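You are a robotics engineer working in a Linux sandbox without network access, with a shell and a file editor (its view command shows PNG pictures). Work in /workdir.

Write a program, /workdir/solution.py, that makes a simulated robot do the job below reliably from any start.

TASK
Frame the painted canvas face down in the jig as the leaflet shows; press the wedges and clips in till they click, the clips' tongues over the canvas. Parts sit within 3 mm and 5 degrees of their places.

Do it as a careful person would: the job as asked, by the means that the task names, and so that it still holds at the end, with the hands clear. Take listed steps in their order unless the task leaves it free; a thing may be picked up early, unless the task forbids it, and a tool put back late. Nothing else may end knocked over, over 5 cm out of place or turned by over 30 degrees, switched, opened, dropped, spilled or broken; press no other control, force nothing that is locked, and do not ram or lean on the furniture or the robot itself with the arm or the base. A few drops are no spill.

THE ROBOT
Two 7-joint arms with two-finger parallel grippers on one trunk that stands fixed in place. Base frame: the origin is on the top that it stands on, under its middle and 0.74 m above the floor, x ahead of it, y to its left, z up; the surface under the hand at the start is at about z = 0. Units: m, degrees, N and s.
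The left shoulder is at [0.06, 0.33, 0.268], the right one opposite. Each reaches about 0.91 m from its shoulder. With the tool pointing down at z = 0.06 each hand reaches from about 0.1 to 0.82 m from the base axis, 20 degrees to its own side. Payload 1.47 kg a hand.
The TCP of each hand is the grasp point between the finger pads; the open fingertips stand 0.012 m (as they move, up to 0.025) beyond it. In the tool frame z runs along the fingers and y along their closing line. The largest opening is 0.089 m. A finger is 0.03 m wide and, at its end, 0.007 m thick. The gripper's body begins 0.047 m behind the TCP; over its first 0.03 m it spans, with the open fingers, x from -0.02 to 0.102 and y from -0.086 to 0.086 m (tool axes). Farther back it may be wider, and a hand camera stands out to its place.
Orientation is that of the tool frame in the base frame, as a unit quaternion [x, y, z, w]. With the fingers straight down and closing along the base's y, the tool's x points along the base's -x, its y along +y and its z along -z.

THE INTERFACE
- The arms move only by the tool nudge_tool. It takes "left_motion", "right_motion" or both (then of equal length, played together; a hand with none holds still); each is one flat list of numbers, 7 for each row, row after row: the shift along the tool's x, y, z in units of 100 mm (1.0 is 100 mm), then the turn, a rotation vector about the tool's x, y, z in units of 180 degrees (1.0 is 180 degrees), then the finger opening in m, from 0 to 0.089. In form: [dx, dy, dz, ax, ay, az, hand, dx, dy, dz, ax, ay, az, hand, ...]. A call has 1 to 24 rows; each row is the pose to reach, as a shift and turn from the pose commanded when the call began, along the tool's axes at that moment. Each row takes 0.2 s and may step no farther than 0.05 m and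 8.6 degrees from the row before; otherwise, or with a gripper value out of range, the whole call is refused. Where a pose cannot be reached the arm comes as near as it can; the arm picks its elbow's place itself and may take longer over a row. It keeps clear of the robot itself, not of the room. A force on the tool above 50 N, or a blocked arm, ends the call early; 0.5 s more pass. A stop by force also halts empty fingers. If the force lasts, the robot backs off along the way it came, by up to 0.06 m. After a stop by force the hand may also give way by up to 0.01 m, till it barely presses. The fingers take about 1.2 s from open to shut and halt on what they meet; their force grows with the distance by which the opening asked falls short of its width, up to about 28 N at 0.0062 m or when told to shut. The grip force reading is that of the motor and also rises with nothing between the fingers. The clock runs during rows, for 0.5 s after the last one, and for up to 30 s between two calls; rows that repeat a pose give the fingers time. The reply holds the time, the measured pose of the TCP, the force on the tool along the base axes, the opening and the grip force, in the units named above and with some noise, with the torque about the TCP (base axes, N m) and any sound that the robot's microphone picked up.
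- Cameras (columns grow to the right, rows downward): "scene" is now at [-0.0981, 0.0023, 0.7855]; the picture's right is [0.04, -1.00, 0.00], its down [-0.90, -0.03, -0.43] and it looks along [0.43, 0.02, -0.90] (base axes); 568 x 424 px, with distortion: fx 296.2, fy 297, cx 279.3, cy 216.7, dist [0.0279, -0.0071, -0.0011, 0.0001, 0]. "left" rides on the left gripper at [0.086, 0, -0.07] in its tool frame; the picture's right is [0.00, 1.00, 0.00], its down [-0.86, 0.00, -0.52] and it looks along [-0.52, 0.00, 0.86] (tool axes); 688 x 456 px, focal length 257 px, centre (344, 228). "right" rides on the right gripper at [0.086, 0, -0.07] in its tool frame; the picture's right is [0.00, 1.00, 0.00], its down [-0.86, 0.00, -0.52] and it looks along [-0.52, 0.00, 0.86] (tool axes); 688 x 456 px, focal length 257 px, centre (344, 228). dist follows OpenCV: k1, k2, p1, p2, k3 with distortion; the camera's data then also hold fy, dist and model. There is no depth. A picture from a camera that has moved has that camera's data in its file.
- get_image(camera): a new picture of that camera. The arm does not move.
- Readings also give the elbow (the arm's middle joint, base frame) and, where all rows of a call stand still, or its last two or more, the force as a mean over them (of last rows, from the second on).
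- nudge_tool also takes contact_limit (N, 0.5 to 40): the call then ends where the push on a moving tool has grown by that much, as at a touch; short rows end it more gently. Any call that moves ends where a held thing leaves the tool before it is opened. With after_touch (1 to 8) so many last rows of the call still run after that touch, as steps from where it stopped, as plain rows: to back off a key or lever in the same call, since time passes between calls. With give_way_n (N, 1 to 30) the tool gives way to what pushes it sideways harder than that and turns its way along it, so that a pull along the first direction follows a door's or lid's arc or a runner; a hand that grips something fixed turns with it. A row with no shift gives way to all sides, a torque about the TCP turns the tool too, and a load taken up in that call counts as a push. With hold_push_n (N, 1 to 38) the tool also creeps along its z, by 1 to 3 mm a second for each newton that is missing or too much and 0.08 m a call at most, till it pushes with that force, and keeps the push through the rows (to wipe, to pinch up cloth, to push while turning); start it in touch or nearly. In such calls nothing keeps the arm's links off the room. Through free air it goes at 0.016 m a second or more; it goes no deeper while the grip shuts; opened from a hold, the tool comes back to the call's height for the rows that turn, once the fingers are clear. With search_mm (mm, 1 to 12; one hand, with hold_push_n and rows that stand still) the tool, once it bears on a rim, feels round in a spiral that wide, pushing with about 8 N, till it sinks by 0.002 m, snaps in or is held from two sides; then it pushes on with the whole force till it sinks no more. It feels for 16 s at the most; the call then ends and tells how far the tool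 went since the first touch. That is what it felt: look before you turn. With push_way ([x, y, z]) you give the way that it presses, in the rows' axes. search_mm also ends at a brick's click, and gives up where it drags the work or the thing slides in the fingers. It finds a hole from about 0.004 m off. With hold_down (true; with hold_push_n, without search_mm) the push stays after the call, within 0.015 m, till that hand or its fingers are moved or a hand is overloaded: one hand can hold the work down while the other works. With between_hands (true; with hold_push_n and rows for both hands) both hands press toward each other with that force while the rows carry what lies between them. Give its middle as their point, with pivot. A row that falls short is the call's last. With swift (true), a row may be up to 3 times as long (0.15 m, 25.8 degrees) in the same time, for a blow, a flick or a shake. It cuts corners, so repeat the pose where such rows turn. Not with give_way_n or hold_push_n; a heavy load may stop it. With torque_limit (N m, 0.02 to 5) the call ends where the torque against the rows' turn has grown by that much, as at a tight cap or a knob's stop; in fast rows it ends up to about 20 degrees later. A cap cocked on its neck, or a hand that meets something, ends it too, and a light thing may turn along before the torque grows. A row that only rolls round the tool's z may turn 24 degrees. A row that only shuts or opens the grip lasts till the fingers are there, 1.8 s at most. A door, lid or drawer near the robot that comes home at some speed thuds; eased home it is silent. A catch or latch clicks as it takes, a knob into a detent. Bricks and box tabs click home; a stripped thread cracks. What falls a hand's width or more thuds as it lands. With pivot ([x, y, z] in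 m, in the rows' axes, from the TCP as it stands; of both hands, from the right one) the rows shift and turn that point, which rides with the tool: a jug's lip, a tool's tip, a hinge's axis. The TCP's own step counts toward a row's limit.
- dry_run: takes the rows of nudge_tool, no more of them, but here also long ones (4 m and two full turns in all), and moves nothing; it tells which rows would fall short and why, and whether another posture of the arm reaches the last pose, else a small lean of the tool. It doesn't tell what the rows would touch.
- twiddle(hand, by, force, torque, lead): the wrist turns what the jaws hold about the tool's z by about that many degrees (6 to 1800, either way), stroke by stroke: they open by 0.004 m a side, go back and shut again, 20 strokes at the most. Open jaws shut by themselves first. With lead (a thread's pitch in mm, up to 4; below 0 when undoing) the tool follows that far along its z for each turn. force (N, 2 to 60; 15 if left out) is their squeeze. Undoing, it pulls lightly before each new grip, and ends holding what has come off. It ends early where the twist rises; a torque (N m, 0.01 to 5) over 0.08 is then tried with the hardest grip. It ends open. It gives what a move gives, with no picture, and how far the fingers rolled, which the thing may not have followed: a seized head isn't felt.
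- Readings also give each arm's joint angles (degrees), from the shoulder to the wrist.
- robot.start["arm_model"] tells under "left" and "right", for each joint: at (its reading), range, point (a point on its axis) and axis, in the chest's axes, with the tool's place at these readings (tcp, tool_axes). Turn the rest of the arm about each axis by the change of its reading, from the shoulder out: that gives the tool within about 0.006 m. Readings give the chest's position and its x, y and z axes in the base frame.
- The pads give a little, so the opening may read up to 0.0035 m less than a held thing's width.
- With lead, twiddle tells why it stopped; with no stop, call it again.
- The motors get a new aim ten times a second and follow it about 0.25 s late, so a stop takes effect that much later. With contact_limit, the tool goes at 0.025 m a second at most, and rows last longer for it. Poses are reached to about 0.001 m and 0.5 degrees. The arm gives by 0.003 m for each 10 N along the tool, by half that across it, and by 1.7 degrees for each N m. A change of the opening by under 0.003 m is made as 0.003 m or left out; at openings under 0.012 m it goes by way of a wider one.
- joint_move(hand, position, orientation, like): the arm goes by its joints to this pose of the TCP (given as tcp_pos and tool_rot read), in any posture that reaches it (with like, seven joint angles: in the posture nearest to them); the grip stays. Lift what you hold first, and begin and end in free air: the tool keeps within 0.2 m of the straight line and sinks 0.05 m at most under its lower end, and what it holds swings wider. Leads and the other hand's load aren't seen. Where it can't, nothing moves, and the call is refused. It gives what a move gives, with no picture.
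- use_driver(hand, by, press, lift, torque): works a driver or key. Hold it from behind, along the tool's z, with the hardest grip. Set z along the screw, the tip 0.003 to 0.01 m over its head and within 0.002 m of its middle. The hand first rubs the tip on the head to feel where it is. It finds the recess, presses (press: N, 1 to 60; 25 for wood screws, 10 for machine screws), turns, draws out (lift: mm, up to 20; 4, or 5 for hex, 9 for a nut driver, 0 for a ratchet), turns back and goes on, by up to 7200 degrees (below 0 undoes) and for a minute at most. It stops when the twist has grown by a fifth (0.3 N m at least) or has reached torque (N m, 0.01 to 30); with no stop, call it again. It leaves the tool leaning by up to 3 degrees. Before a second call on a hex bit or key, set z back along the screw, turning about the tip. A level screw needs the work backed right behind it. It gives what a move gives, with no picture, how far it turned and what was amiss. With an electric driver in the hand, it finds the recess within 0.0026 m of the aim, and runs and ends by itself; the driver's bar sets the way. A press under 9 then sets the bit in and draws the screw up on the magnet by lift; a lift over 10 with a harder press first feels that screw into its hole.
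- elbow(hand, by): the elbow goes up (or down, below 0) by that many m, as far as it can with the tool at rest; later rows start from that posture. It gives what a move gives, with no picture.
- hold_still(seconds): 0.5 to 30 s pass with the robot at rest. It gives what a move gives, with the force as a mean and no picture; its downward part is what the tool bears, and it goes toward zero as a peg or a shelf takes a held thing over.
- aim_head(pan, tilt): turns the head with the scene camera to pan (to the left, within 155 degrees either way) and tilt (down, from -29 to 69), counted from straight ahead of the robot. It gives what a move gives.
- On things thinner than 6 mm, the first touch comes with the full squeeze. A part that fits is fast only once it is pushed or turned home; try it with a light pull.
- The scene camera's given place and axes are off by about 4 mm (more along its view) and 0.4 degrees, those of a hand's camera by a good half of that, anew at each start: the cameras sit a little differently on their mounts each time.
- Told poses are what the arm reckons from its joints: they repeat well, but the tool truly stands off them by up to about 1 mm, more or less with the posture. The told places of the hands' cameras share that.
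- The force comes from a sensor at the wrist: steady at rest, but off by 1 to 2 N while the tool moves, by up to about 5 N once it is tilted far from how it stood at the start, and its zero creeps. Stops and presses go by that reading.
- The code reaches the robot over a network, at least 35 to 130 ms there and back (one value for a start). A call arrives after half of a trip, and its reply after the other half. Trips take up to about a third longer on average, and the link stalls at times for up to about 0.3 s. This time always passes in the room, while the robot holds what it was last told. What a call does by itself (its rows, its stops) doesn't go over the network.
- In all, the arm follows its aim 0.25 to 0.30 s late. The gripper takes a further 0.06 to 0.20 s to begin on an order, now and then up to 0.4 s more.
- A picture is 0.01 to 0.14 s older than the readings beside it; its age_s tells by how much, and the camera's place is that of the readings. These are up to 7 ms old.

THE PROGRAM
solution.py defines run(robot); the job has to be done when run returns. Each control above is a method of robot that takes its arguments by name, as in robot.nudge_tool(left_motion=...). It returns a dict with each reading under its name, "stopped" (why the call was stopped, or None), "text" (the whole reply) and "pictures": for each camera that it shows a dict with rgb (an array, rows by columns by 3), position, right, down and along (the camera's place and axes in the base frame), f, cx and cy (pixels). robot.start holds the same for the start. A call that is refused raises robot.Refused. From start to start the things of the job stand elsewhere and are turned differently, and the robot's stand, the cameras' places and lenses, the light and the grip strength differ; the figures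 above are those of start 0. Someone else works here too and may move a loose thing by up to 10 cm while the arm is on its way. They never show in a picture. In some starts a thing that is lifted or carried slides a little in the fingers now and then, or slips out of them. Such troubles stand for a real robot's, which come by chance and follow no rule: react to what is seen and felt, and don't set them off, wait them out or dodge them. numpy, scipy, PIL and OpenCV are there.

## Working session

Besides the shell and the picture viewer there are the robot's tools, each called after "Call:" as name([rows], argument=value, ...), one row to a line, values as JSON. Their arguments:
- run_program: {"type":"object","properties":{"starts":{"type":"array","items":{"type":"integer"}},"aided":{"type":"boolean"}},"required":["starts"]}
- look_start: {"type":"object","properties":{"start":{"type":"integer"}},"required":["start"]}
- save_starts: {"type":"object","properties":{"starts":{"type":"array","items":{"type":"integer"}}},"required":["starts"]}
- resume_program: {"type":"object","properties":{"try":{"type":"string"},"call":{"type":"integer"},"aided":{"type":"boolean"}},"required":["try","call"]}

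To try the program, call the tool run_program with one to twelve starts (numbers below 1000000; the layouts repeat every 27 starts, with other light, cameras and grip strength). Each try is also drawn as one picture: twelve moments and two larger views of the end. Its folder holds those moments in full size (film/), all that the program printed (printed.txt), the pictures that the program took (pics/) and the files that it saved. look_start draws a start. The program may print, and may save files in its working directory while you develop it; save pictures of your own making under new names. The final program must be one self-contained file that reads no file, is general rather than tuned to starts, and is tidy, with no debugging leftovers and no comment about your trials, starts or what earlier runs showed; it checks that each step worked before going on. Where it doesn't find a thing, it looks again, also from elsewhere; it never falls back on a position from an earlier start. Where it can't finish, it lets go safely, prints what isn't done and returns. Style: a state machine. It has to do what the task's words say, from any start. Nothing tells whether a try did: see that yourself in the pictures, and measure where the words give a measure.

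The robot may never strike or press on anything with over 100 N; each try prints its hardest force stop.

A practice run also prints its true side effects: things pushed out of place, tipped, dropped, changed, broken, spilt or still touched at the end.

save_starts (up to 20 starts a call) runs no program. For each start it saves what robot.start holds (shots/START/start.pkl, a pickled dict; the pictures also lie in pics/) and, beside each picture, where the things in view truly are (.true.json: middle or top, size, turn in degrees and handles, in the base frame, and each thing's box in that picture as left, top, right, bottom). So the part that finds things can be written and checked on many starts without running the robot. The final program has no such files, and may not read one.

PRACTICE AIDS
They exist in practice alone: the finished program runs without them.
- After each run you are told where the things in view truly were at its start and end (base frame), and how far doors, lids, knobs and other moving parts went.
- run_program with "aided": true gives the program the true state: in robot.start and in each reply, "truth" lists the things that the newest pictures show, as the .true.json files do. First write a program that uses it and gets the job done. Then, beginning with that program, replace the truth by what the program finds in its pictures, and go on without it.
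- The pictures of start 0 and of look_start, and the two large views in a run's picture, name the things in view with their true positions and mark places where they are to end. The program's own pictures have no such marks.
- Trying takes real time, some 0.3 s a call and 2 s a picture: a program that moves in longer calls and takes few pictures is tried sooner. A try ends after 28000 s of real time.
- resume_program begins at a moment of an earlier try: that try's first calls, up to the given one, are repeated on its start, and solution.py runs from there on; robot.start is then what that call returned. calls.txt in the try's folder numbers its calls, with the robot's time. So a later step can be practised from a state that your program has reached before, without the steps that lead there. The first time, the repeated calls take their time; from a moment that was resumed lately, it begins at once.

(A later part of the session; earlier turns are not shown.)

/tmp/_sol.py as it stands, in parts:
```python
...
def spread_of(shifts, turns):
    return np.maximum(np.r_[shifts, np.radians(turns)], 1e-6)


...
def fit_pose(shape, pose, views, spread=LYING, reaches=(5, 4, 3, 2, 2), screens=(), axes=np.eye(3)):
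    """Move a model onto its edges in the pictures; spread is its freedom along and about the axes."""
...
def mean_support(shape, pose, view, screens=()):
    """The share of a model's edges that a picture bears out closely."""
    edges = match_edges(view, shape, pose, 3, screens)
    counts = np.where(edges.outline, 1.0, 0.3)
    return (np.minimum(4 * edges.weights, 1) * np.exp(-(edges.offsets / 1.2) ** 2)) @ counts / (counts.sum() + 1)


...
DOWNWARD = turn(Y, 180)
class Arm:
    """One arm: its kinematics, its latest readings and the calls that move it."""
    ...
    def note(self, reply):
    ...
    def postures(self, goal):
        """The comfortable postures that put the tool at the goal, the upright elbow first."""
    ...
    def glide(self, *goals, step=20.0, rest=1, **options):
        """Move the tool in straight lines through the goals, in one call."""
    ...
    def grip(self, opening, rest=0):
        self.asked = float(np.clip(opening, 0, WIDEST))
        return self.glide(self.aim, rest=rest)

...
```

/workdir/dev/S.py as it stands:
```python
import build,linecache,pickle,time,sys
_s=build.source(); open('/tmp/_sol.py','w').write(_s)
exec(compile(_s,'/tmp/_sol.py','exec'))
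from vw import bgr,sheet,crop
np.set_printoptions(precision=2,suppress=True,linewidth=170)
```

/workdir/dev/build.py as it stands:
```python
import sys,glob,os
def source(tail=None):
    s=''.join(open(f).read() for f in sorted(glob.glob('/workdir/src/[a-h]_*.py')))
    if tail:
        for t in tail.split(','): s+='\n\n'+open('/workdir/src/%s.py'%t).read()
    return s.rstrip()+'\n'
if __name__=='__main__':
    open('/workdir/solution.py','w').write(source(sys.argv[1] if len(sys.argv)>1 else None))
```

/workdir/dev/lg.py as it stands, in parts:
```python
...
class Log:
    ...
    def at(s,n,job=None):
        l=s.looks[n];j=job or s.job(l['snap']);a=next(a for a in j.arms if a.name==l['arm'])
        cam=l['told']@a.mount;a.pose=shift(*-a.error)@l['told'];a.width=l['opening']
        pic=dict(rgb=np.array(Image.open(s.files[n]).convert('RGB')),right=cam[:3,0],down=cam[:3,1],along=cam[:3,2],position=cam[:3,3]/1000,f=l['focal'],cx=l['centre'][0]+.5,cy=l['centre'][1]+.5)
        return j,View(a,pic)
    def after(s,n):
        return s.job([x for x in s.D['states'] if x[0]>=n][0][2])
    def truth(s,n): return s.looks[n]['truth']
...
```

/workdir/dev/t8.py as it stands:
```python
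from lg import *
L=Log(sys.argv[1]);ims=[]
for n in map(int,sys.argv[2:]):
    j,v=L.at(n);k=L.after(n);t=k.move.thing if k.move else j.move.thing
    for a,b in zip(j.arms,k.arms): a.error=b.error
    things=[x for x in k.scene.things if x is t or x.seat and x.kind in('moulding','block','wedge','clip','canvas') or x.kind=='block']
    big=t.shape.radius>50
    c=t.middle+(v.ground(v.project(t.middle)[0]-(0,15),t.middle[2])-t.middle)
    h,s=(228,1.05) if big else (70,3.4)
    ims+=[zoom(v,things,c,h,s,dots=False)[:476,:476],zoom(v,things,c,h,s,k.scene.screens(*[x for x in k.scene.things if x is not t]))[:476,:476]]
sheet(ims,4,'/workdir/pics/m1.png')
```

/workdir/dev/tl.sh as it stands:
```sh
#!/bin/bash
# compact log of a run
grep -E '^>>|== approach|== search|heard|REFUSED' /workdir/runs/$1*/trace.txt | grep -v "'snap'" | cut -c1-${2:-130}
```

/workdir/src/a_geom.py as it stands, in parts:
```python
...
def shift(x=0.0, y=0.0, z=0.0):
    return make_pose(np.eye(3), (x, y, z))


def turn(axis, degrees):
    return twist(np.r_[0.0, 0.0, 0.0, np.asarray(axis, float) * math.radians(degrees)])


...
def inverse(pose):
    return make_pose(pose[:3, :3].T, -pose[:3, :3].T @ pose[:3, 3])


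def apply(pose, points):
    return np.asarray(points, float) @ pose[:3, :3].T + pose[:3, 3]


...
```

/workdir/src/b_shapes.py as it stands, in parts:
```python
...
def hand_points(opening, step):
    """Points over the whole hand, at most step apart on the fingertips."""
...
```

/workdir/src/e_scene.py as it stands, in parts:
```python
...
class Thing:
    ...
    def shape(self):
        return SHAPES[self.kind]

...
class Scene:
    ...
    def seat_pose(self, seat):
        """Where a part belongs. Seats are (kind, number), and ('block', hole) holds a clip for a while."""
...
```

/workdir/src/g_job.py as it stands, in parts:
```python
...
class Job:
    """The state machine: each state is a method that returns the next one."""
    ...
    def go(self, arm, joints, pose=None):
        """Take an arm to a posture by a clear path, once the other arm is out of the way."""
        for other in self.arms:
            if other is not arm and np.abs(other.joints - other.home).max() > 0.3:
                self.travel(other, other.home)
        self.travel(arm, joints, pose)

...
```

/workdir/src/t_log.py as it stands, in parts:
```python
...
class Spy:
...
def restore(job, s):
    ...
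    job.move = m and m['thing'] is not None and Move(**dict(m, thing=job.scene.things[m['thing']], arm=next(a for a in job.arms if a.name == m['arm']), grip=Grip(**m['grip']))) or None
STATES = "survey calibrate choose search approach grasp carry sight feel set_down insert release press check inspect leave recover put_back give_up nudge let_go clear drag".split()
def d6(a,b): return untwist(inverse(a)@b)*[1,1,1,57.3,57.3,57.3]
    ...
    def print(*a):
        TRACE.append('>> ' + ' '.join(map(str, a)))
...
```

View /workdir/start0/pics/000_scene.png

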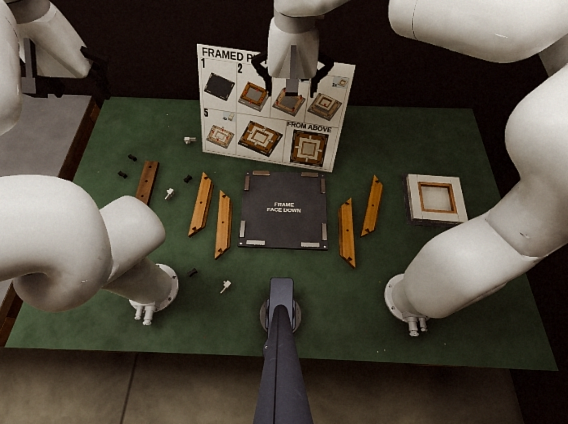

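```bash
cd /workdir/dev; ./tl.sh 020_start1 170 | tail -75; cat tr.py
```

```text
>> feel 0.1 [-0.2  0.3  0.5]
>> gap wedge ('wedge', 0) 1 1.4 2.2 [-0.3  0.4  0. ]
>> touch 0.6
>> 24.0 -1.0 [-7.  11.1 24.3] 1
== approach @150 cpu22 wedge [386.  62.   8.]->('wedge', 1) right w12 cost0.9
>> held wedge [ 0.72  0.   -0.    0.    0.01 -0.  ] 0.88 err [0.16 0.33 0.01]
>> feel -0.8 [0.1 0.3 0.2]
>> gap wedge ('wedge', 1) 0 2.7 2.2 [-0.3 -0.2  2.3]
>> touch 1.3
>> 24.0 -0.3 [-6.3 -5.2 23.5] 1
== approach @174 cpu24 wedge [377. 133.   7.]->('wedge', 3) left w12 cost1.0
>> held wedge [ 2.18 -0.01 -2.47  0.    0.01 -0.  ] 0.77 err [-0.05 -0.57  2.1 ]
>> feel -2.4 [-0.3 -0.4  0.3]
>> gap wedge ('wedge', 3) 0 1.5 2.2 [0.1 0.  0. ]
>> touch 0.7
>> 24.0 -0.6 [-3.  10.6 24.3] 1
== approach @197 cpu25 wedge [193. 261.   8.]->('wedge', 2) left w22 cost9.1
>> held wedge [ 0.01  0.41  0.27  0.02  0.   -0.  ] 0.69 err [-0.42 -0.86  1.8 ]
>> feel 1.0 [ 0.3 -1.9  1.4]
>> gap wedge ('wedge', 2) 0 4.0 4.9 [ 0.4 -1.9  1.1]
>> touch 0.7
>> 24.0 -1.2 [-3.4  8.8 23.8] 1
== approach @221 cpu27 canvas [ 240. -494.   12.]->('canvas', 0) right w33 cost0.3
>> held canvas [ 0.09  0.   -0.27  0.   -0.04  0.  ] 0.81 err [-0.23  0.23  0.11]
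>> gap canvas ('canvas', 0) 0 -0.1 0.0 [ 0.9  0.4 -1.3]
>> sits canvas [ 0.19  0.41 -0.87  0.03  0.01 -0.03] 1.0 0.89 0.92
== approach @237 cpu29 clip [269. 258.   8.]->('block', 1) right w36 cost4.2
>> held clip [ 0.04 -0.16 -0.76 -0.01  0.02 -0.04] 0.82 err [-0.11  0.39  0.07]
>> feel -1.0 [ 0.6  0.2 -0.1]
>> gap clip ('block', 1) 0 0.3 0.0 [0.9 0.3 0.7]
>> put True [ 0.32  1.26 -0.    0.    0.   -0.75] 0.81
== approach @255 cpu30 clip [334. 325.  16.]->('clip', 3) left w16 cost0.5
>> held clip [ 4.34 -0.   -4.03 -0.    0.15  0.  ] 0.65 err [ 0.19 -0.16  1.81]
>> feel -3.9 [-0.2  0.2  0.2]
>> gap clip ('clip', 3) 0 1.4 0.0 [-0.5  1.2  4.4]
>> sits clip [ 1.13 -0.19  0.   -0.    0.    0.04] 1.1 0.7 1.0
>> touch 1.1
>> 24.0 -0.5 [-4.  12.1 24.5] 1
== approach @279 cpu32 clip [347. 253.   8.]->('block', 1) right w36 cost4.2
>> held clip [-0.39 -0.15 -0.64  0.02 -0.04 -0.02] 0.74 err [-0.11  0.39  0.07]
>> feel -1.3 [ 1.4  0.4 -0.2]
>> gap clip ('block', 1) 0 0.2 0.0 [0.4 0.8 1.3]
>> put True [-0.39  0.63 -0.    0.   -0.   -0.35] 0.77
== approach @300 cpu33 clip [335. 320.  16.]->('clip', 2) left w16 cost0.5
>> held clip [-4.63 -0.01 -5.11 -0.   -0.03 -0.01] 0.67 err [-0.4  -0.8   1.95]
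>> feel -4.4 [-0.1  0.2 -0.2]
>> gap clip ('clip', 2) 0 3.2 0.0 [-1.4  1.3  3.2]
>> sits clip [-0.36  0.03 -0.   -0.    0.    0.3 ] 0.4 0.94 1.0
>> touch 1.6
>> 24.0 -0.1 [-7.2  7.6 23.2] 1
== approach @324 cpu35 clip [338. 426.   8.]->('block', 0) left w36 cost5.4
>> held clip [-0.2   0.05  0.13 -0.01 -0.02 -0.  ] 0.76 err [-0.58 -0.14  1.34]
>> feel 5.2 [ 0.  -2.7 -0.1]
>> gap clip ('block', 0) 0 7.4 0.0 [ 0.6 -3.2  9.5]
>> held clip [-0.19  0.04  0.34  0.04 -0.02 -0.01] 0.86 err [-0.58 -0.14  1.34]
>> feel -0.1 [-0.5 -2.7  1. ]
>> gap clip ('block', 0) 1 7.5 0.0 [ 0.3 -2.7  1.5]
>> gap clip ('block', 0) 2 7.8 0.0 [-0.1 -2.4  0. ]
>> gap clip ('block', 0) 3 7.1 0.0 [-0.5 -3.   1.3]
>> gap clip ('block', 0) 4 7.3 0.0 [ 2.3 -3.   8.2]
>> held clip [-0.12 -0.02  0.04  0.04 -0.02 -0.  ] 0.88 err [-0.58 -0.14  1.34]
>> feel -0.2 [-0.3 -2.6  1.8]
>> gap clip ('block', 0) 5 7.6 0.0 [-0.1 -2.5  0.6]
>> gap clip ('block', 0) 6 7.7 0.0 [ 0.4 -3.9  8.9]
>> gap clip ('block', 0) 7 7.3 0.0 [ 0.1 -2.8  5.2]
>> gap clip ('block', 0) 8 7.4 0.0 [-0.6 -2.2 -0.2]
>> held clip [-0.08 -0.02  0.04  0.04 -0.01 -0.01] 0.91 err [-0.58 -0.14  1.34]
>> feel 0.5 [-0.4 -2.3  0.3]
>> gap clip ('block', 0) 9 7.0 0.0 [-1.  -2.5  0.9]
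>> gap clip ('block', 0) 10 6.6 0.0 [-0.1 -2.3  0. ]
>> gap clip ('block', 0) 11 6.5 0.0 [-1.  -3.7  6.8]
>> Trouble: the clip does not go into its seat
387 joint_move REFUSED it found no way there; nothing moved
>> Trouble: the left arm refused a move: it found no way there; nothing moved
>> Traceback (most recent call last):
from S import *
import json,os,glob
class Rb:
    class Refused(Exception): pass
def truth_pose(t):
    n=t['name'];c=np.array(t['centre'])*1000;y=t['yaw']
    B=shift(c[0],c[1],t['foot_top_z'][0]*1000)@turn(Z,y)
    if n=='frame molding': return 'moulding',B@shift(0,-18.5,0)
    if n=='corner wedge': return 'wedge',B@turn(Z,45)
    if n=='painted canvas': return 'canvas',B
    if n=='felt pad': return 'pad',B
    if n=='clip block': return 'block',B@turn(Z,90)
    if n=='framing leaflet': return 'leaflet',B@turn(Z,90)@shift(-95,0,0)
    if n=='canvas clip': return 'clip',B
    return n,B
def start_views(k):
    rb=Rb(); rb.start=pickle.load(open('/workdir/shots/%d/start.pkl'%k,'rb'))
    out=[]
    for n in ('left','right'):
        a=Arm(rb,n); out.append(View(a,rb.start['pictures'][n]))
    T={}
    for f in glob.glob('/workdir/shots/%d/pics/*.true.json'%k):
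        for t in json.load(open(f))['things']: T[(t['name'],tuple(t['centre']))]=t
    return out,list(T.values())
def draw(view,things,scale=1.0,screens=()):
    im=cv2.resize(bgr(dict(rgb=view.rgb)),None,fx=scale,fy=scale,interpolation=cv2.INTER_CUBIC)
    for t in things:
        e=match_edges(view,t.shape,t.pose,2,screens)
        if not len(e.points): continue
        uv=(view.project(e.points)[0]+.5)*scale
        for u,v in uv.astype(int): im[min(v,im.shape[0]-1),min(u,im.shape[1]-1)]=(255,255,0)
        cv2.putText(im,'%s %.2f'%(t.kind[:2],t.score),tuple(uv.min(0).astype(int)),0,0.4,(0,255,255))
    return im
def compare(scene,T):
    out=[];used=set()
    for t in T:
        k,P=truth_pose(t)
        if k not in SHAPES or k=='pad': continue
        c=np.array(t['centre'])*1000 if k!='leaflet' else apply(P,SHAPES[k].middle)
        cand=sorted(scene.of_kind(k),key=lambda x:np.linalg.norm((x.middle-c)[:2]))
        if not cand or np.linalg.norm((cand[0].middle-c)[:2])>20: out.append('MISS %s%s'%(k[:4],c[:2].round()));continue
        x=cand[0];used.add(x);d=np.linalg.norm((x.middle-c)[:2])
        ang=apart(nearest_likeness(k,x.pose,P),P)[1] if k!='clip' else 0
        out.append('%s %.0f/%.0f/%.2f'%(k[:2],d,ang,x.score)+(' up%s'%x.pose[2,:3].round() if k=='clip' and abs(x.pose[2,1])<.9 or k=='wedge' and x.pose[2,2]<.9 else ''))
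    for x in scene.things:
        if x not in used and x.kind!='pad': out.append(('' if x.kind=='jig' else 'EXTRA ')+'%s%s %.2f'%(x.kind[:4],x.middle[:2].round(),x.score))
    return ', '.join(out)
def log_views(path):
    D=pickle.load(open(path,'rb'));rb=Rb();rb.start=D['start']
    arms={n:Arm(rb,n) for n in ('left','right')};vs=[];T={}
    for l in D['log']:
        a=arms[l['hand']];a.note(l['reply']);vs.append(View(a,l['pic']))
        for t in l.get('truth') or []: T[(t['name'],tuple(t['centre']))]=t
    return list(arms.values()),vs,list(T.values()),D
```

```bash
cd /workdir/dev; sed -n '/approach @324/,$p' ../runs/020_start1/trace.txt | cut -c1-170 | head -60; tail -30 ../runs/020_start1/trace.txt | cut -c1-200
```

```text
== approach @324 cpu35 clip [338. 426.   8.]->('block', 0) left w36 cost5.4
325 t601 nudge l  p[306.   -9.6 116.4] F[-0.4  0.2  0.1] w45.1  
326 t603 joint l  p[356.8 429.   77.9] F[-0.3  0.3  0.4] w45.1  
327 look left
== grasp @327 cpu35
328 t605 nudge l  p[356.1 429.9  62.9] F[-0.4  0.2  0.3] w45.1  
329 t608 nudge l cont=3.0 p[356.4 429.6  29.8] F[-0.3  0.4  0.3] w44.8  
330 t610 nudge l  p[356.4 429.6  29.8] F[-0.3  0.4  0.4] w36.1  
== carry @330 cpu35
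331 t611 nudge l  p[356.1 429.2  59.7] F[-0.2  0.1  0.2] w36.1  
332 t613 joint l  p[332.3 400.8  66.9] F[-0.5 -0.6  0.9] w36.1  
333 t617 joint l  p[292.8 331.   85.4] F[-0.3 -2.5 -0.1] w36.1  
== sight @333 cpu36
334 look left
>> held clip [-0.2   0.05  0.13 -0.01 -0.02 -0.  ] 0.76 err [-0.58 -0.14  1.34]
== feel @334 cpu36
335 t618 nudge l  p[285.  330.9  56.6] F[-0.1 -2.5  0.1] w36.1  
336 t621 nudge l cont=2.0 p[285.  330.9  50. ] F[ 0.  -2.7 -0.1] w36.1 TOUCH 
>> feel 5.2 [ 0.  -2.7 -0.1]
337 t622 nudge l  p[285.  330.8  56.4] F[-0.1 -2.7 -0.5] w36.1  
== insert @337 cpu36
338 t623 joint l  p[295.4 330.6  56.7] F[-0.3 -2.6  0.1] w36.1  
339 t626 nudge l cont=8.0 p[295.7 331.   49.4] F[ 0.6 -3.2  9.5] w36.1 TOUCH 
>> gap clip ('block', 0) 0 7.4 0.0 [ 0.6 -3.2  9.5]
340 t627 nudge l  p[295.2 330.8  70.1] F[ 0.1 -2.6 -0.2] w36.1  
== sight @340 cpu36
341 look left
>> held clip [-0.19  0.04  0.34  0.04 -0.02 -0.01] 0.86 err [-0.58 -0.14  1.34]
== feel @341 cpu36
342 t628 nudge l  p[287.9 330.4  61.9] F[ 0.  -2.5 -0.1] w36.1  
343 t632 nudge l cont=2.0 p[288.2 330.3  49.6] F[-0.5 -2.7  1. ] w36.1 TOUCH 
>> feel -0.1 [-0.5 -2.7  1. ]
344 t633 nudge l  p[288.4 330.3  55.5] F[-0.1 -2.4 -0.3] w36.1  
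== insert @344 cpu36
345 t634 joint l  p[294.7 330.5  56.6] F[-0.3 -2.5  0. ] w36.1  
346 t637 nudge l cont=8.0 p[294.8 330.6  49.1] F[ 0.3 -2.7  1.5] w36.1 TOUCH 
>> gap clip ('block', 0) 1 7.5 0.0 [ 0.3 -2.7  1.5]
347 t638 nudge l  p[295.2 330.2  69.4] F[ 0.2 -2.7  0. ] w36.1  
== insert @347 cpu36
348 t639 joint l  p[296.9 330.4  56.7] F[-0.2 -2.5  0.1] w36.1  
349 t642 nudge l cont=8.0 p[295.9 330.5  49.4] F[-0.1 -2.4  0. ] w36.1 TOUCH 
>> gap clip ('block', 0) 2 7.8 0.0 [-0.1 -2.4  0. ]
350 t643 nudge l  p[296.1 330.7  70.1] F[ 0.  -2.5  0.2] w36.1  
== insert @350 cpu36
351 t644 joint l  p[294.4 330.3  56.5] F[ 0.  -2.4 -0.2] w36.1  
352 t647 nudge l cont=8.0 p[294.3 330.6  48.7] F[-0.5 -3.   1.3] w36.1 TOUCH 
>> gap clip ('block', 0) 3 7.1 0.0 [-0.5 -3.   1.3]
353 t648 nudge l  p[294.2 330.7  69.6] F[-0.3 -2.3  0. ] w36.1  
== insert @353 cpu36
354 t649 joint l  p[295.1 332.2  57. ] F[ 0.  -2.4 -0.2] w36.1  
355 t652 nudge l cont=8.0 p[295.3 332.3  48.9] F[ 2.3 -3.   8.2] w36.1 TOUCH 
>> gap clip ('block', 0) 4 7.3 0.0 [ 2.3 -3.   8.2]
356 t653 nudge l  p[295.4 332.   69.3] F[ 0.2 -2.6 -0.5] w36.1  
== sight @356 cpu36
357 look left
>> held clip [-0.12 -0.02  0.04  0.04 -0.02 -0.  ] 0.88 err [-0.58 -0.14  1.34]
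== feel @357 cpu36
358 t654 nudge l  p[288.6 330.7  62. ] F[-0.2 -2.8 -0.1] w36.1  
359 t658 nudge l cont=2.0 p[288.4 331.1  49.4] F[-0.3 -2.6  1.8] w36.1 TOUCH 
>> feel -0.2 [-0.3 -2.6  1.8]
== insert @379 cpu36
380 t691 joint l  p[294.4 332.4  57. ] F[-0.1 -2.6  0.1] w36.1  
381 t694 nudge l cont=8.0 p[293.9 332.2  48.5] F[-0.1 -2.3  0. ] w36.1 TOUCH 
>> gap clip ('block', 0) 10 6.6 0.0 [-0.1 -2.3  0. ]
382 t696 nudge l  p[294.3 332.4  69.5] F[-0.1 -2.5  0. ] w36.1  
== insert @382 cpu36
383 t697 joint l  p[297.4 329.2  57. ] F[ 0.1 -2.1  0.3] w36.1  
384 t700 nudge l cont=8.0 p[296.6 329.   48.4] F[-1.  -3.7  6.8] w36.1 TOUCH 
>> gap clip ('block', 0) 11 6.5 0.0 [-1.  -3.7  6.8]
385 t701 nudge l  p[296.1 329.1  69.7] F[-0.1 -2.4  0. ] w36.1  
>> Trouble: the clip does not go into its seat
== recover @385 cpu36
== carry @385 cpu36
386 t702 nudge l  p[297.1 329.3  99.9] F[-0.1 -2.3  0. ] w36.1  
387 joint_move REFUSED it found no way there; nothing moved
>> Trouble: the left arm refused a move: it found no way there; nothing moved
== recover @387 cpu36
>> Traceback (most recent call last):
  File "solution.py", line 1957, in run
    job.run(first)
    ~~~~~~~^^^^^^^
  File "solution.py", line 1490, in run
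    state = state()
  File "solution.py", line 1947, in state
    return f()
  File "solution.py", line 1846, in recover
    self.let_go(move.arm, move.grip.width + ELBOW_ROOM)
    ~~~~~~~~~~~^^^^^^^^^^^^^^^^^^^^^^^^^^^^^^^^^^^^^^^^
TypeError: Job.let_go() takes 0 positional arguments but 2 were given
```

```bash
cd /workdir/dev; sed -i 's/ nudge let_go clear drag/ nudge clear drag/' ../src/t_log.py; python3 t8.py 020_start1 327 334 341 357
```

```text
(no output)
```

View /workdir/pics/m1.png

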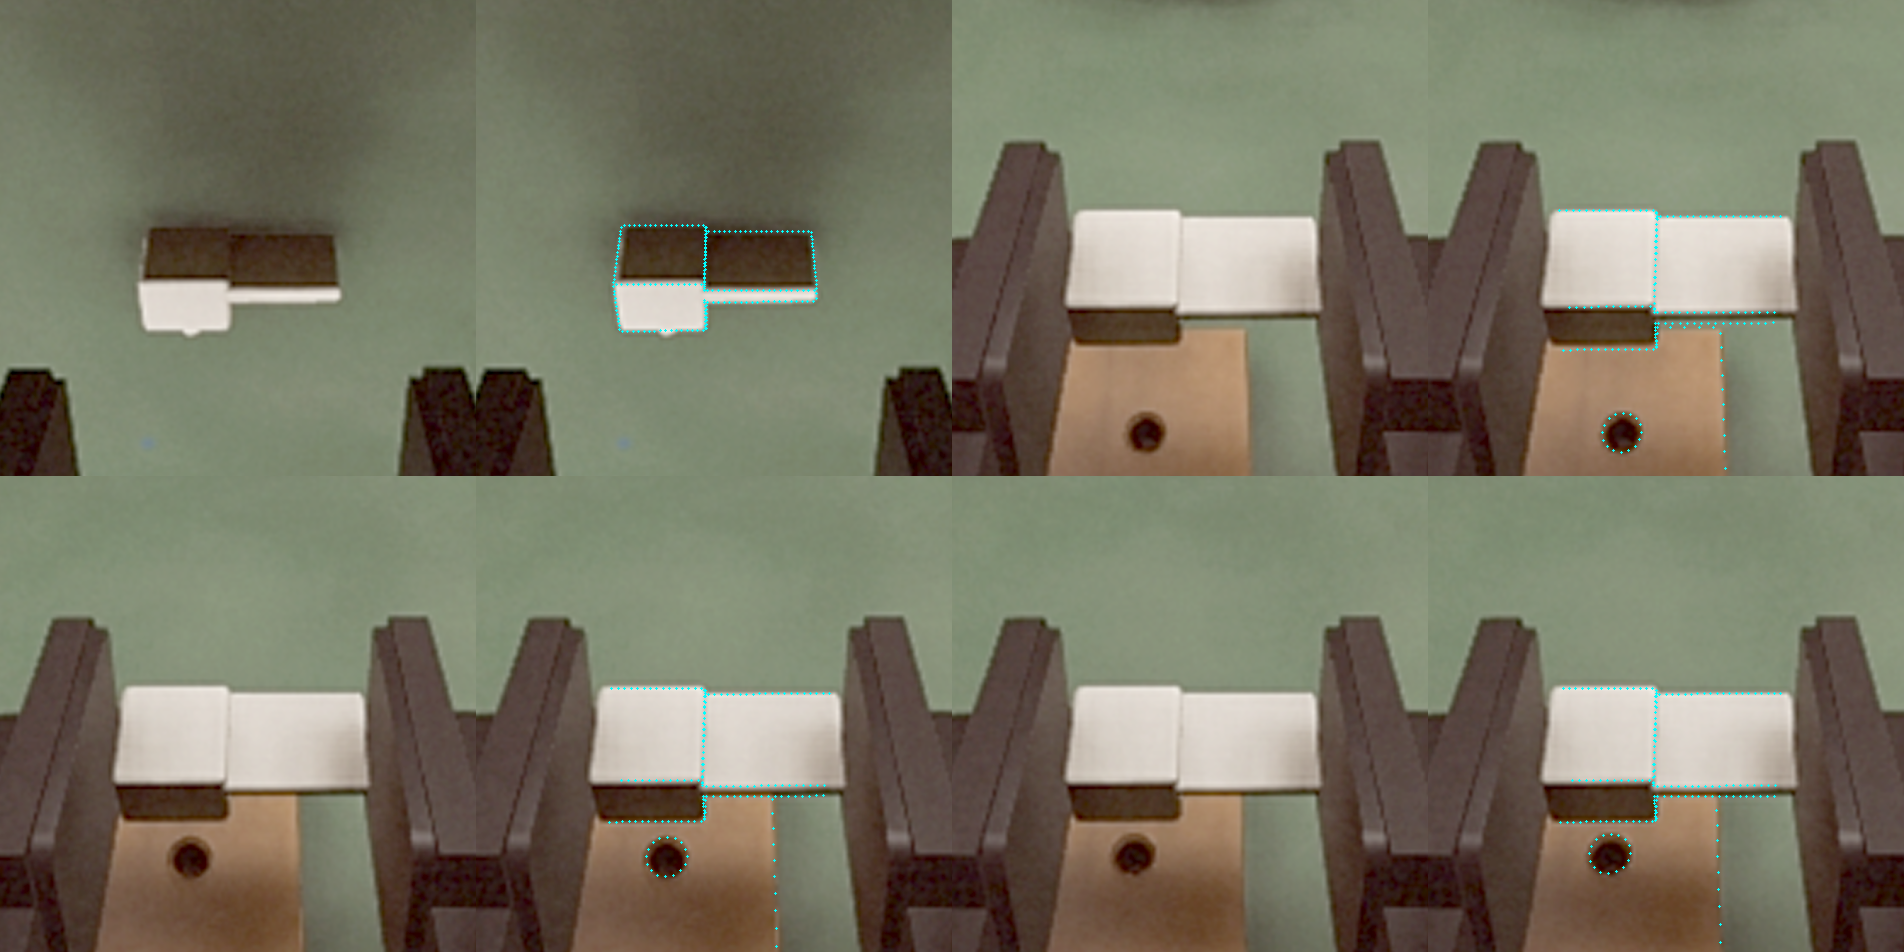

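```bash
cd /workdir/dev; cat > t18.py <<'E'
from lg import *
np.set_printoptions(precision=2,suppress=True,linewidth=170)
L=Log('020_start1')
for n in (327,334,341,357):
    j,v=L.at(n);k=L.after(n);t=k.move.thing
    print(n,'model middle',t.middle,'pin tip',apply(t.pose,(0,0,-8)),'z axis',t.pose[:3,2],'eye',v.eye, 'hole',k.scene.seat_pose(('block',0))[:3,3])
    for x in L.truth(n):
        if x['name'] in('canvas clip','clip block') and np.linalg.norm(np.array(x['centre'])*1000-t.middle)<130: print('   ',{a:b for a,b in x.items() if a not in('box','name')})
    if n>330:
      tool=v.tool
      for pitch in (-20,-15,-10,-5,0,5,10,15,20):
        P=tool@k.held; c=apply(inverse(tool),t.middle)
        P=tool@shift(*c)@turn(Y,pitch)@shift(*-c)@k.held
        P=fit_pose(t.shape,P,[v],spread_of((6,0.2,6),(0,0,0)),(4,3,2,2,2,2),axes=tool[:3,:3])
        print(pitch,round(mean_support(t.shape,P,v),2),apply(P,t.shape.middle),apply(P,(0,0,-8)))
E
python3 t18.py
```

```text
327 model middle [337.57 427.09   8.  ] pin tip [326.34 435.68   8.  ] z axis [ 0.99  0.13 -0.  ] eye [454.38 438.88 126.36] hole [272.47 322.31  14.  ]
    {'centre': [0.336, 0.426, 0.008], 'size': [0.016, 0.036, 0.02], 'yaw': 147.0, 'tilt': 90, 'foot_top_z': [0.0, 0.016]}
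    {'centre': [0.349, 0.32, 0.007], 'size': [0.04, 0.2, 0.014], 'yaw': -90.0, 'tilt': 0, 'foot_top_z': [0.0, 0.014]}
334 model middle [272.82 331.08  64.66] pin tip [272.72 321.08  54.66] z axis [0. 0. 1.] eye [343.12 333.7  181.54] hole [272.18 320.79  14.  ]
    {'centre': [0.271, 0.331, 0.065], 'size': [0.016, 0.036, 0.02], 'yaw': 0.0, 'tilt': 0, 'foot_top_z': [0.055, 0.075]}
    {'centre': [0.349, 0.32, 0.007], 'size': [0.04, 0.2, 0.014], 'yaw': -90.0, 'tilt': 0, 'foot_top_z': [0.0, 0.014]}
-20 0.71 [274.25 330.88  66.11] [277.57 320.86  56.71]
-15 0.75 [272.7  330.8   63.85] [275.19 320.78  54.19]
-10 0.88 [271.59 330.75  62.35] [273.23 320.73  52.5 ]
-5 0.8 [270.2  330.71  60.64] [270.97 320.7   50.68]
0 0.92 [270.95 330.76  61.92] [270.84 320.75  51.92]
5 0.85 [268.27 330.66  58.82] [267.3  320.66  48.86]
10 0.8 [271.34 330.83  63.63] [269.5  320.84  53.79]
15 0.73 [272.8  330.93  66.2 ] [270.11 320.95  56.55]
20 0.6 [271.73 330.9   65.48] [268.21 320.93  56.09]
341 model middle [272.12 330.71  44.4 ] pin tip [272.05 320.71  34.41] z axis [-0.  0.  1.] eye [345.11 333.52 166.45] hole [271.93 320.71  14.  ]
    {'centre': [0.274, 0.331, 0.05], 'size': [0.016, 0.036, 0.02], 'yaw': 0.0, 'tilt': 0, 'foot_top_z': [0.039, 0.06]}
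    {'centre': [0.349, 0.32, 0.007], 'size': [0.04, 0.2, 0.014], 'yaw': -90.0, 'tilt': 0, 'foot_top_z': [0.0, 0.014]}
-20 0.71 [276.62 330.64  50.56] [279.97 320.61  41.17]
-15 0.75 [274.97 330.56  48.15] [277.49 320.53  38.5 ]
-10 0.88 [273.98 330.5   46.8 ] [275.65 320.49  36.96]
-5 0.83 [272.22 330.43  44.58] [273.02 320.41  34.62]
0 0.92 [273.31 330.5   46.33] [273.23 320.5   36.33]
5 0.85 [270.66 330.39  43.23] [269.72 320.39  33.27]
10 0.71 [273.53 330.57  47.81] [271.72 320.58  37.96]
15 0.66 [274.95 330.67  50.33] [272.29 320.69  40.68]
20 0.6 [276.58 330.78  53.35] [273.09 320.8   43.96]
357 model middle [272.46 331.85  43.64] pin tip [272.42 321.87  33.61] z axis [-0. -0.  1.] eye [345.01 334.47 165.81] hole [272.13 320.55  14.  ]
    {'centre': [0.274, 0.332, 0.049], 'size': [0.016, 0.036, 0.02], 'yaw': 0.0, 'tilt': 0, 'foot_top_z': [0.039, 0.059]}
    {'centre': [0.349, 0.32, 0.007], 'size': [0.04, 0.2, 0.014], 'yaw': -90.0, 'tilt': 0, 'foot_top_z': [0.0, 0.014]}
-20 0.71 [276.87 331.86  49.69] [280.25 321.86  40.28]
-15 0.75 [275.22 331.78  47.26] [277.77 321.79  37.58]
-10 0.88 [274.27 331.73  45.96] [275.97 321.75  36.08]
-5 0.83 [272.35 331.65  43.5 ] [273.18 321.67  33.51]
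0 0.92 [273.53 331.74  45.39] [273.49 321.76  35.36]
5 0.85 [270.94 331.63  42.34] [270.02 321.66  32.35]
10 0.71 [273.66 331.79  46.73] [271.88 321.83  36.85]
15 0.62 [270.13 331.64  42.45] [267.5  321.69  32.75]
20 0.6 [276.84 331.97  52.5 ] [273.37 322.03  43.06]
```

```bash
cd /workdir/runs/020_start1; ls; ls film; sed -n '336,342p' calls.txt | cut -c1-600
```

```text
calls.txt
film
film.png
log.pkl
pics
printed.txt
solution.py
trace.txt
00_0s.png
01_32s.png
02_68s.png
03_100s.png
04_128s.png
05_163s.png
06_229s.png
07_288s.png
08_361s.png
09_452s.png
10_622s.png
11_703s.png
336 620.7 s nudge_tool
337 621.8 s nudge_tool
338 622.7 s joint_move
339 625.5 s nudge_tool
340 627.0 s nudge_tool
341 627.2 s get_image
342 628.3 s nudge_tool
```

View /workdir/runs/020_start1/film/10_622s.png

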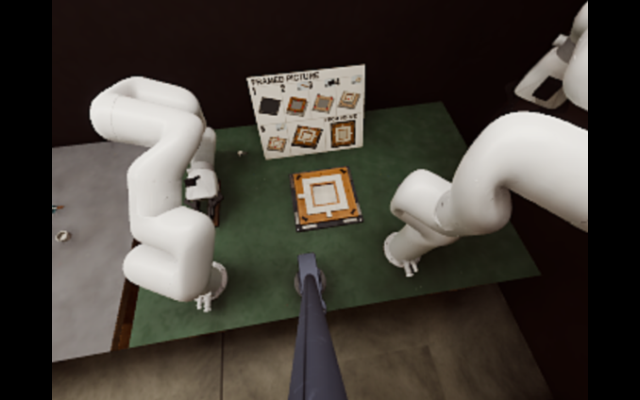

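```bash
cd /workdir/dev; cat > ../src/t_y.py <<'E'
import pickle
def run(robot):
    np.set_printoptions(precision=3,suppress=True)
    old = pickle.load(open('/workdir/runs/020_start1/log.pkl', 'rb'))
    now, robot.start = robot.start, old['start']
    arm=Arm(robot,'left'); arm.note(now); arm.aim=arm.pose; arm.asked=0
    r0=robot.hold_still(seconds=1)
    F0,T0=np.array(r0['left_ft_force']),np.array(r0['left_ft_torque'])
    print(arm.pose)
    top=arm.pose
    for dz in (6,7,8,9,10,11):
        arm.glide(shift(z=-dz)@top,rest=4)
        r=arm.reply
        F,T=np.array(r['left_ft_force'])-F0,np.array(r['left_ft_torque'])-T0
        print(dz,arm.pose[:3,3],F,T,1000*np.cross(F,T)/(F@F))
    robot.aim_head(pan=50,tilt=55); robot.get_image(camera='scene')
E
python3 build.py t_y
```

```text
(no output)
```

Call:
resume_program(try="020_start1", call=338, aided=true)

```text
start 1: the program ran to its end; ended at 636 s after 9 calls; force stops 1, the hardest at 50 N; side effects: fr rack is still touched; fr clip is still touched; picture: runs/021_start1/film.png
truly, at the start (base frame, m): frame molding middle [0.212, 0.088, 0.009], turned 0.0 degrees; frame molding middle [0.409, 0.188, 0.009], turned 179.0 degrees; frame molding middle [0.276, -0.286, 0.009], turned 3.0 degrees; frame molding middle [0.346, -0.353, 0.009], turned 0.0 degrees; painted canvas middle [0.24, -0.494, 0.013], turned -83.0 degrees; corner wedge middle [0.192, 0.263, 0.008], turned 98.0 degrees; canvas clip middle [0.336, 0.426, 0.008], turned 147.0 degrees; corner wedge middle [0.378, 0.133, 0.008], turned -77.0 degrees; canvas clip middle [0.347, 0.252, 0.008], turned 7.0 degrees; corner wedge middle [0.385, 0.06, 0.008], turned -54.0 degrees; canvas clip middle [0.562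, 0.207, 0.008], turned 125.0 degrees; corner wedge middle [0.514, 0.249, 0.008], turned 14.0 degrees; canvas clip middle [0.268, 0.259, 0.008], turned 9.0 degrees; clip block middle [0.35, 0.32, 0.007], turned -90.0 degrees; framing leaflet middle [0.618, -0.095, 0.133], turned -90.0 degrees
truly, at the end (base frame, m): frame molding middle [0.305, -0.189, 0.021], turned 0.0 degrees; frame molding middle [0.306, -0.012, 0.021], turned -180.0 degrees; frame molding middle [0.217, -0.101, 0.021], turned -90.0 degrees; frame molding middle [0.394, -0.101, 0.021], turned 90.0 degrees; painted canvas middle [0.305, -0.101, 0.028], turned 0.0 degrees; corner wedge middle [0.217, -0.012, 0.027], turned 0.0 degrees; canvas clip middle [0.278, 0.331, 0.028], turned 0.0 degrees; corner wedge middle [0.217, -0.19, 0.027], turned -90.0 degrees; canvas clip middle [0.306, -0.019, 0.031], turned -180.0 degrees; corner wedge middle [0.394, -0.012, 0.027], turned -90.0 degrees; canvas clip middle [0.562, 0.207, 0.008], turned 125.0 degrees; corner wedge middle [0.394, -0.189, 0.027], turned 0.0 degrees; canvas clip middle [0.224, -0.101, 0.031], turned -90.0 degrees; clip block middle [0.348, 0.32, 0.007], turned -90.0 degrees; felt pad middle [0.24, -0.494, 0.002], turned -83.0 degrees
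[[ -0.222   0.009  -0.975 295.4  ]
 [  0.004   1.      0.008 330.7  ]
 [  0.975  -0.002  -0.222  56.8  ]
 [  0.      0.      0.      1.   ]]
6 [295.2 330.8  51.3] [-0.1  0.1 -0.1] [ 0.01  0.   -0.01] [-33.333 -66.667 -33.333]
7 [295.2 330.6  50.3] [ 0.  -0.1 -0.1] [ 0.01 -0.01 -0.03] [100. -50.  50.]
8 [295.2 330.5  49.8] [-0.5 -0.4  0.9] [ 0.02 -0.08 -0.06] [78.689 -9.836 39.344]
9 [296.1 330.6  49.6] [-1.2 -0.8  3.1] [ 0.03 -0.31 -0.09] [88.366 -1.283 33.875]
10 [297.  331.2  47.8] [3.1 2.  1.2] [ 0.06 -0.04  0.09] [ 15.15  -13.754 -16.213]
11 [299.9 331.7  47.7] [1.5 0.  1.6] [ 0.03 -0.15 -0.02] [ 49.896  16.216 -46.778]
```

```bash
cd /workdir/runs/021_start1; ls pics | tail -5; python3 -c "
from PIL import Image
import glob
f=sorted(glob.glob('pics/*scene.png'))[-1]
im=Image.open(f); im.resize((1136,848),Image.BICUBIC).save('/workdir/pics/m1.png')"
```

```text
394_scene.json
394_scene.png
```

View /workdir/pics/m1.png

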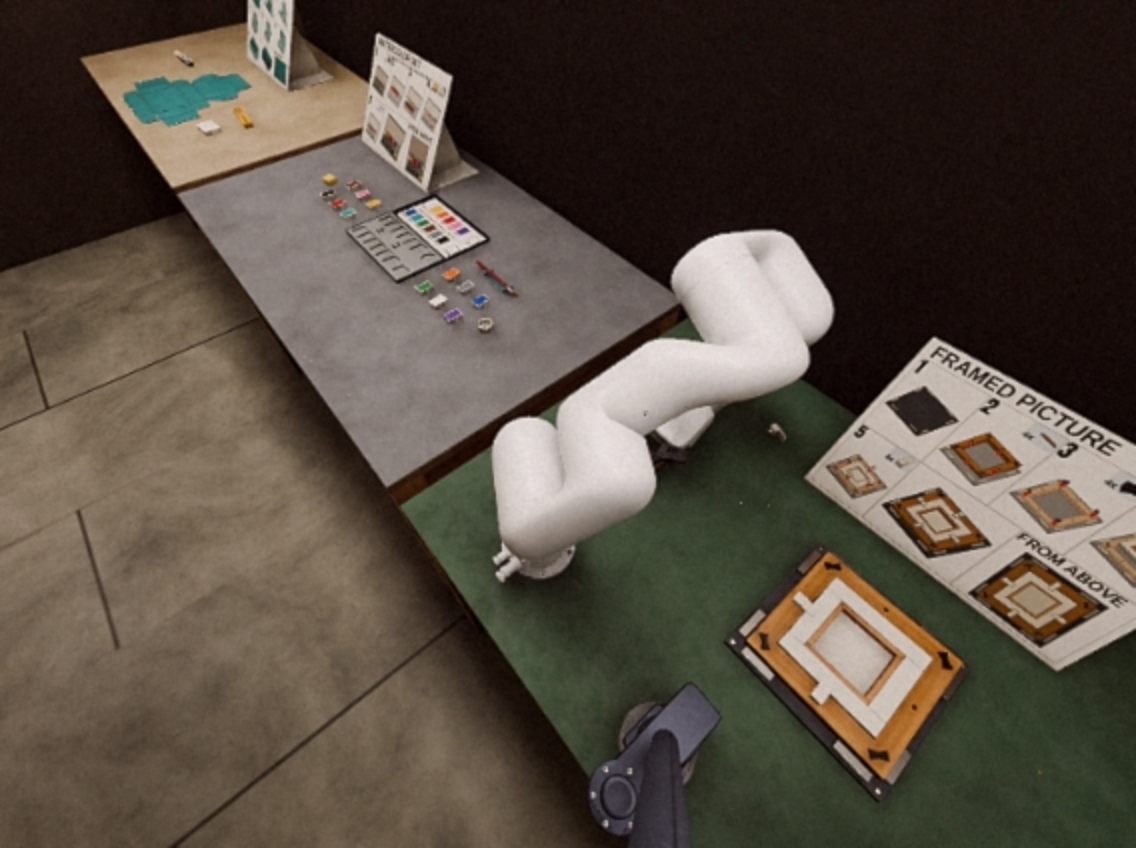

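```bash
cd /workdir/dev; grep -n "== choose" ../runs/020_start1/trace.txt | head -2; cat > ../src/t_y.py <<'E'
def run(robot):
    np.set_printoptions(precision=1,suppress=True)
    old = pickle.load(open('/workdir/runs/020_start1/log.pkl', 'rb'))
    now, robot.start = robot.start, old['start']
    job=Job(robot)
    n,name,s=[x for x in old['states'] if x[1]=='choose'][0]
    restore(job,s)
    for a in job.arms: a.note(now)
    arm=job.arms[0]; arm.grip(0)
    for lean,roll in ((55,0),(65,0),(72,0),(80,0),(88,0),(80,25),(80,-25),(80,50),(80,90),(65,90),(45,180),(30,180)):
        ok=False
        for heading in (0,-30,30,-60,-90,60,90,180):
            tool=shift(420,-620,0)@turn(Z,heading)@turn(Y,lean)@DOWNWARD@turn(Z,roll)
            js=arm.postures(shift(z=150)@tool); lo=arm.postures(shift(z=40)@tool)
            if len(js) and len(lo): ok=True;break
        if not ok: print(lean,roll,'no');continue
        job.go(arm,js[0],shift(z=150)@tool)
        arm.glide(shift(z=90)@tool)
        r0=robot.hold_still(seconds=.5)
        arm.glide(shift(z=10)@tool,step=4,contact_limit=2.0)
        z=arm.pose[2,3]
        arm.glide(shift(z=4)@arm.aim)
        arm.glide(shift(z=-6)@arm.aim,step=.5,contact_limit=4.0)
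        r=robot.hold_still(seconds=.5)
        F,T=np.array(r['right_ft_force'])-r0['right_ft_force'],np.array(r['right_ft_torque'])-r0['right_ft_torque']
        z=arm.pose[2,3]
        rx=(-z*F[0]-1000*T[1])/F[2]; ry=(1000*T[0]-z*F[1])/F[2]
        print(lean,roll,heading,'z',round(z,1),'up',arm.pose[2,:3].round(2).tolist(),'F',F,'at',arm.pose[:3,:3].T@(rx,ry,-z), 'model',round(-(hand_points(0,5)@arm.pose[2,:3]).min(),1))
        arm.glide(shift(z=150)@tool)
E
python3 build.py t_log,t_y; python3 -c "
import pickle
D=pickle.load(open('/workdir/runs/020_start1/log.pkl','rb'))
print([x[:2] for x in D['states']][:4])"
```

```text
50:== choose @47 cpu12
79:== choose @65 cpu13
[(0, 'survey'), (19, 'calibrate'), (47, 'choose'), (47, 'approach')]
```

Call:
resume_program(try="020_start1", call=47, aided=false)

```text
start 1: the program ran to its end; ended at 277 s after 97 calls; force stops 0; side effects: none; picture: runs/022_start1/film.png
truly, at the start (base frame, m): frame molding middle [0.212, 0.088, 0.009], turned 0.0 degrees; frame molding middle [0.409, 0.188, 0.009], turned 179.0 degrees; frame molding middle [0.276, -0.286, 0.009], turned 3.0 degrees; frame molding middle [0.346, -0.353, 0.009], turned 0.0 degrees; painted canvas middle [0.24, -0.494, 0.013], turned -83.0 degrees; corner wedge middle [0.192, 0.263, 0.008], turned 98.0 degrees; canvas clip middle [0.336, 0.426, 0.008], turned 147.0 degrees; corner wedge middle [0.378, 0.133, 0.008], turned -77.0 degrees; canvas clip middle [0.347, 0.252, 0.008], turned 7.0 degrees; corner wedge middle [0.385, 0.06, 0.008], turned -54.0 degrees; canvas clip middle [0.562, 0.207, 0.008], turned 125.0 degrees; corner wedge middle [0.514, 0.249, 0.008], turned 14.0 degrees; canvas clip middle [0.268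, 0.259, 0.008], turned 9.0 degrees; clip block middle [0.35, 0.32, 0.007], turned -90.0 degrees; framing leaflet middle [0.618, -0.095, 0.133], turned -90.0 degrees
truly, at the end (base frame, m): frame molding middle [0.212, 0.088, 0.009], turned 0.0 degrees; frame molding middle [0.409, 0.188, 0.009], turned 179.0 degrees; frame molding middle [0.276, -0.286, 0.009], turned 3.0 degrees; frame molding middle [0.346, -0.353, 0.009], turned 0.0 degrees; painted canvas middle [0.24, -0.494, 0.013], turned -83.0 degrees; corner wedge middle [0.192, 0.263, 0.008], turned 98.0 degrees; canvas clip middle [0.336, 0.426, 0.008], turned 147.0 degrees; corner wedge middle [0.378, 0.133, 0.008], turned -77.0 degrees; canvas clip middle [0.347, 0.252, 0.008], turned 7.0 degrees; corner wedge middle [0.385, 0.06, 0.008], turned -54.0 degrees; canvas clip middle [0.562, 0.207, 0.008], turned 125.0 degrees; corner wedge middle [0.514, 0.249, 0.008], turned 14.0 degrees; canvas clip middle [0.268, 0.259, 0.008], turned 9.0 degrees; felt pad middle [0.24, -0.494, 0.002], turned -83.0 degrees; clip block middle [0.35, 0.32, 0.007], turned -90.0 degrees
solution.py:1993: RuntimeWarning: divide by zero encountered in scalar divide
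  rx=(-z*F[0]-1000*T[1])/F[2]; ry=(1000*T[0]-z*F[1])/F[2]
solution.py:1994: RuntimeWarning: invalid value encountered in matmul
  print(lean,roll,heading,'z',round(z,1),'up',arm.pose[2,:3].round(2).tolist(),'F',F,'at',arm.pose[:3,:3].T@(rx,ry,-z), 'model',round(-(hand_points(0,5)@arm.pose[2,:3]).min(),1))
55 0 0 z 26.1 up [0.82, 0.0, -0.57] F [-0.1  0.1  0. ] at [inf nan inf] model 26.2
65 0 0 z 23.7 up [0.91, 0.0, -0.42] F [-0.2  0.1  0.5] at [-42.3  15.4 -34.9] model 23.8
72 0 0 z 26.9 up [0.95, 0.0, -0.31] F [0.1 0.  0.7] at [-46.6  14.3 -55.9] model 21.8
80 0 30 z 39.3 up [0.98, 0.0, -0.18] F [0.  0.3 0.3] at [-40.2 -50.7  -1.9] model 23.5
88 0 30 z 51.7 up [1.0, 0.0, -0.04] F [0.  0.7 0.4] at [-52.2 -25.9 -11.9] model 35.0
80 25 30 z 41.0 up [0.89, -0.42, -0.18] F [ 0.3 -0.1  0. ] at [inf inf nan] model 47.3
80 -25 30 z 41.1 up [0.89, 0.42, -0.18] F [-0.7  0.   2.9] at [-55.2 -10.7 -70.7] model 47.6
80 50 30 z 36.2 up [0.63, -0.75, -0.18] F [-0.4  0.2  1.8] at [-15.6  53.4 -78.6] model 60.1
80 90 30 z 44.1 up [0.0, -0.98, -0.17] F [-0.7  0.6  1.1] at [-27.3  59.1 -81. ] model 51.8
65 90 0 z 30.3 up [-0.0, -0.91, -0.42] F [0.1 0.3 1.2] at [  0.9  51.1 -37.7] model 33.7
45 180 0 z 27.8 up [-0.71, 0.0, -0.71] F [-0.6 -0.1  0.4] at [119.6 -32.4 -80.6] model 39.1
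30 180 0 z 28.5 up [-0.5, 0.0, -0.87] F [-0.2  0.1  0.1] at [-22.5 228.4  46.5] model 28.5
```

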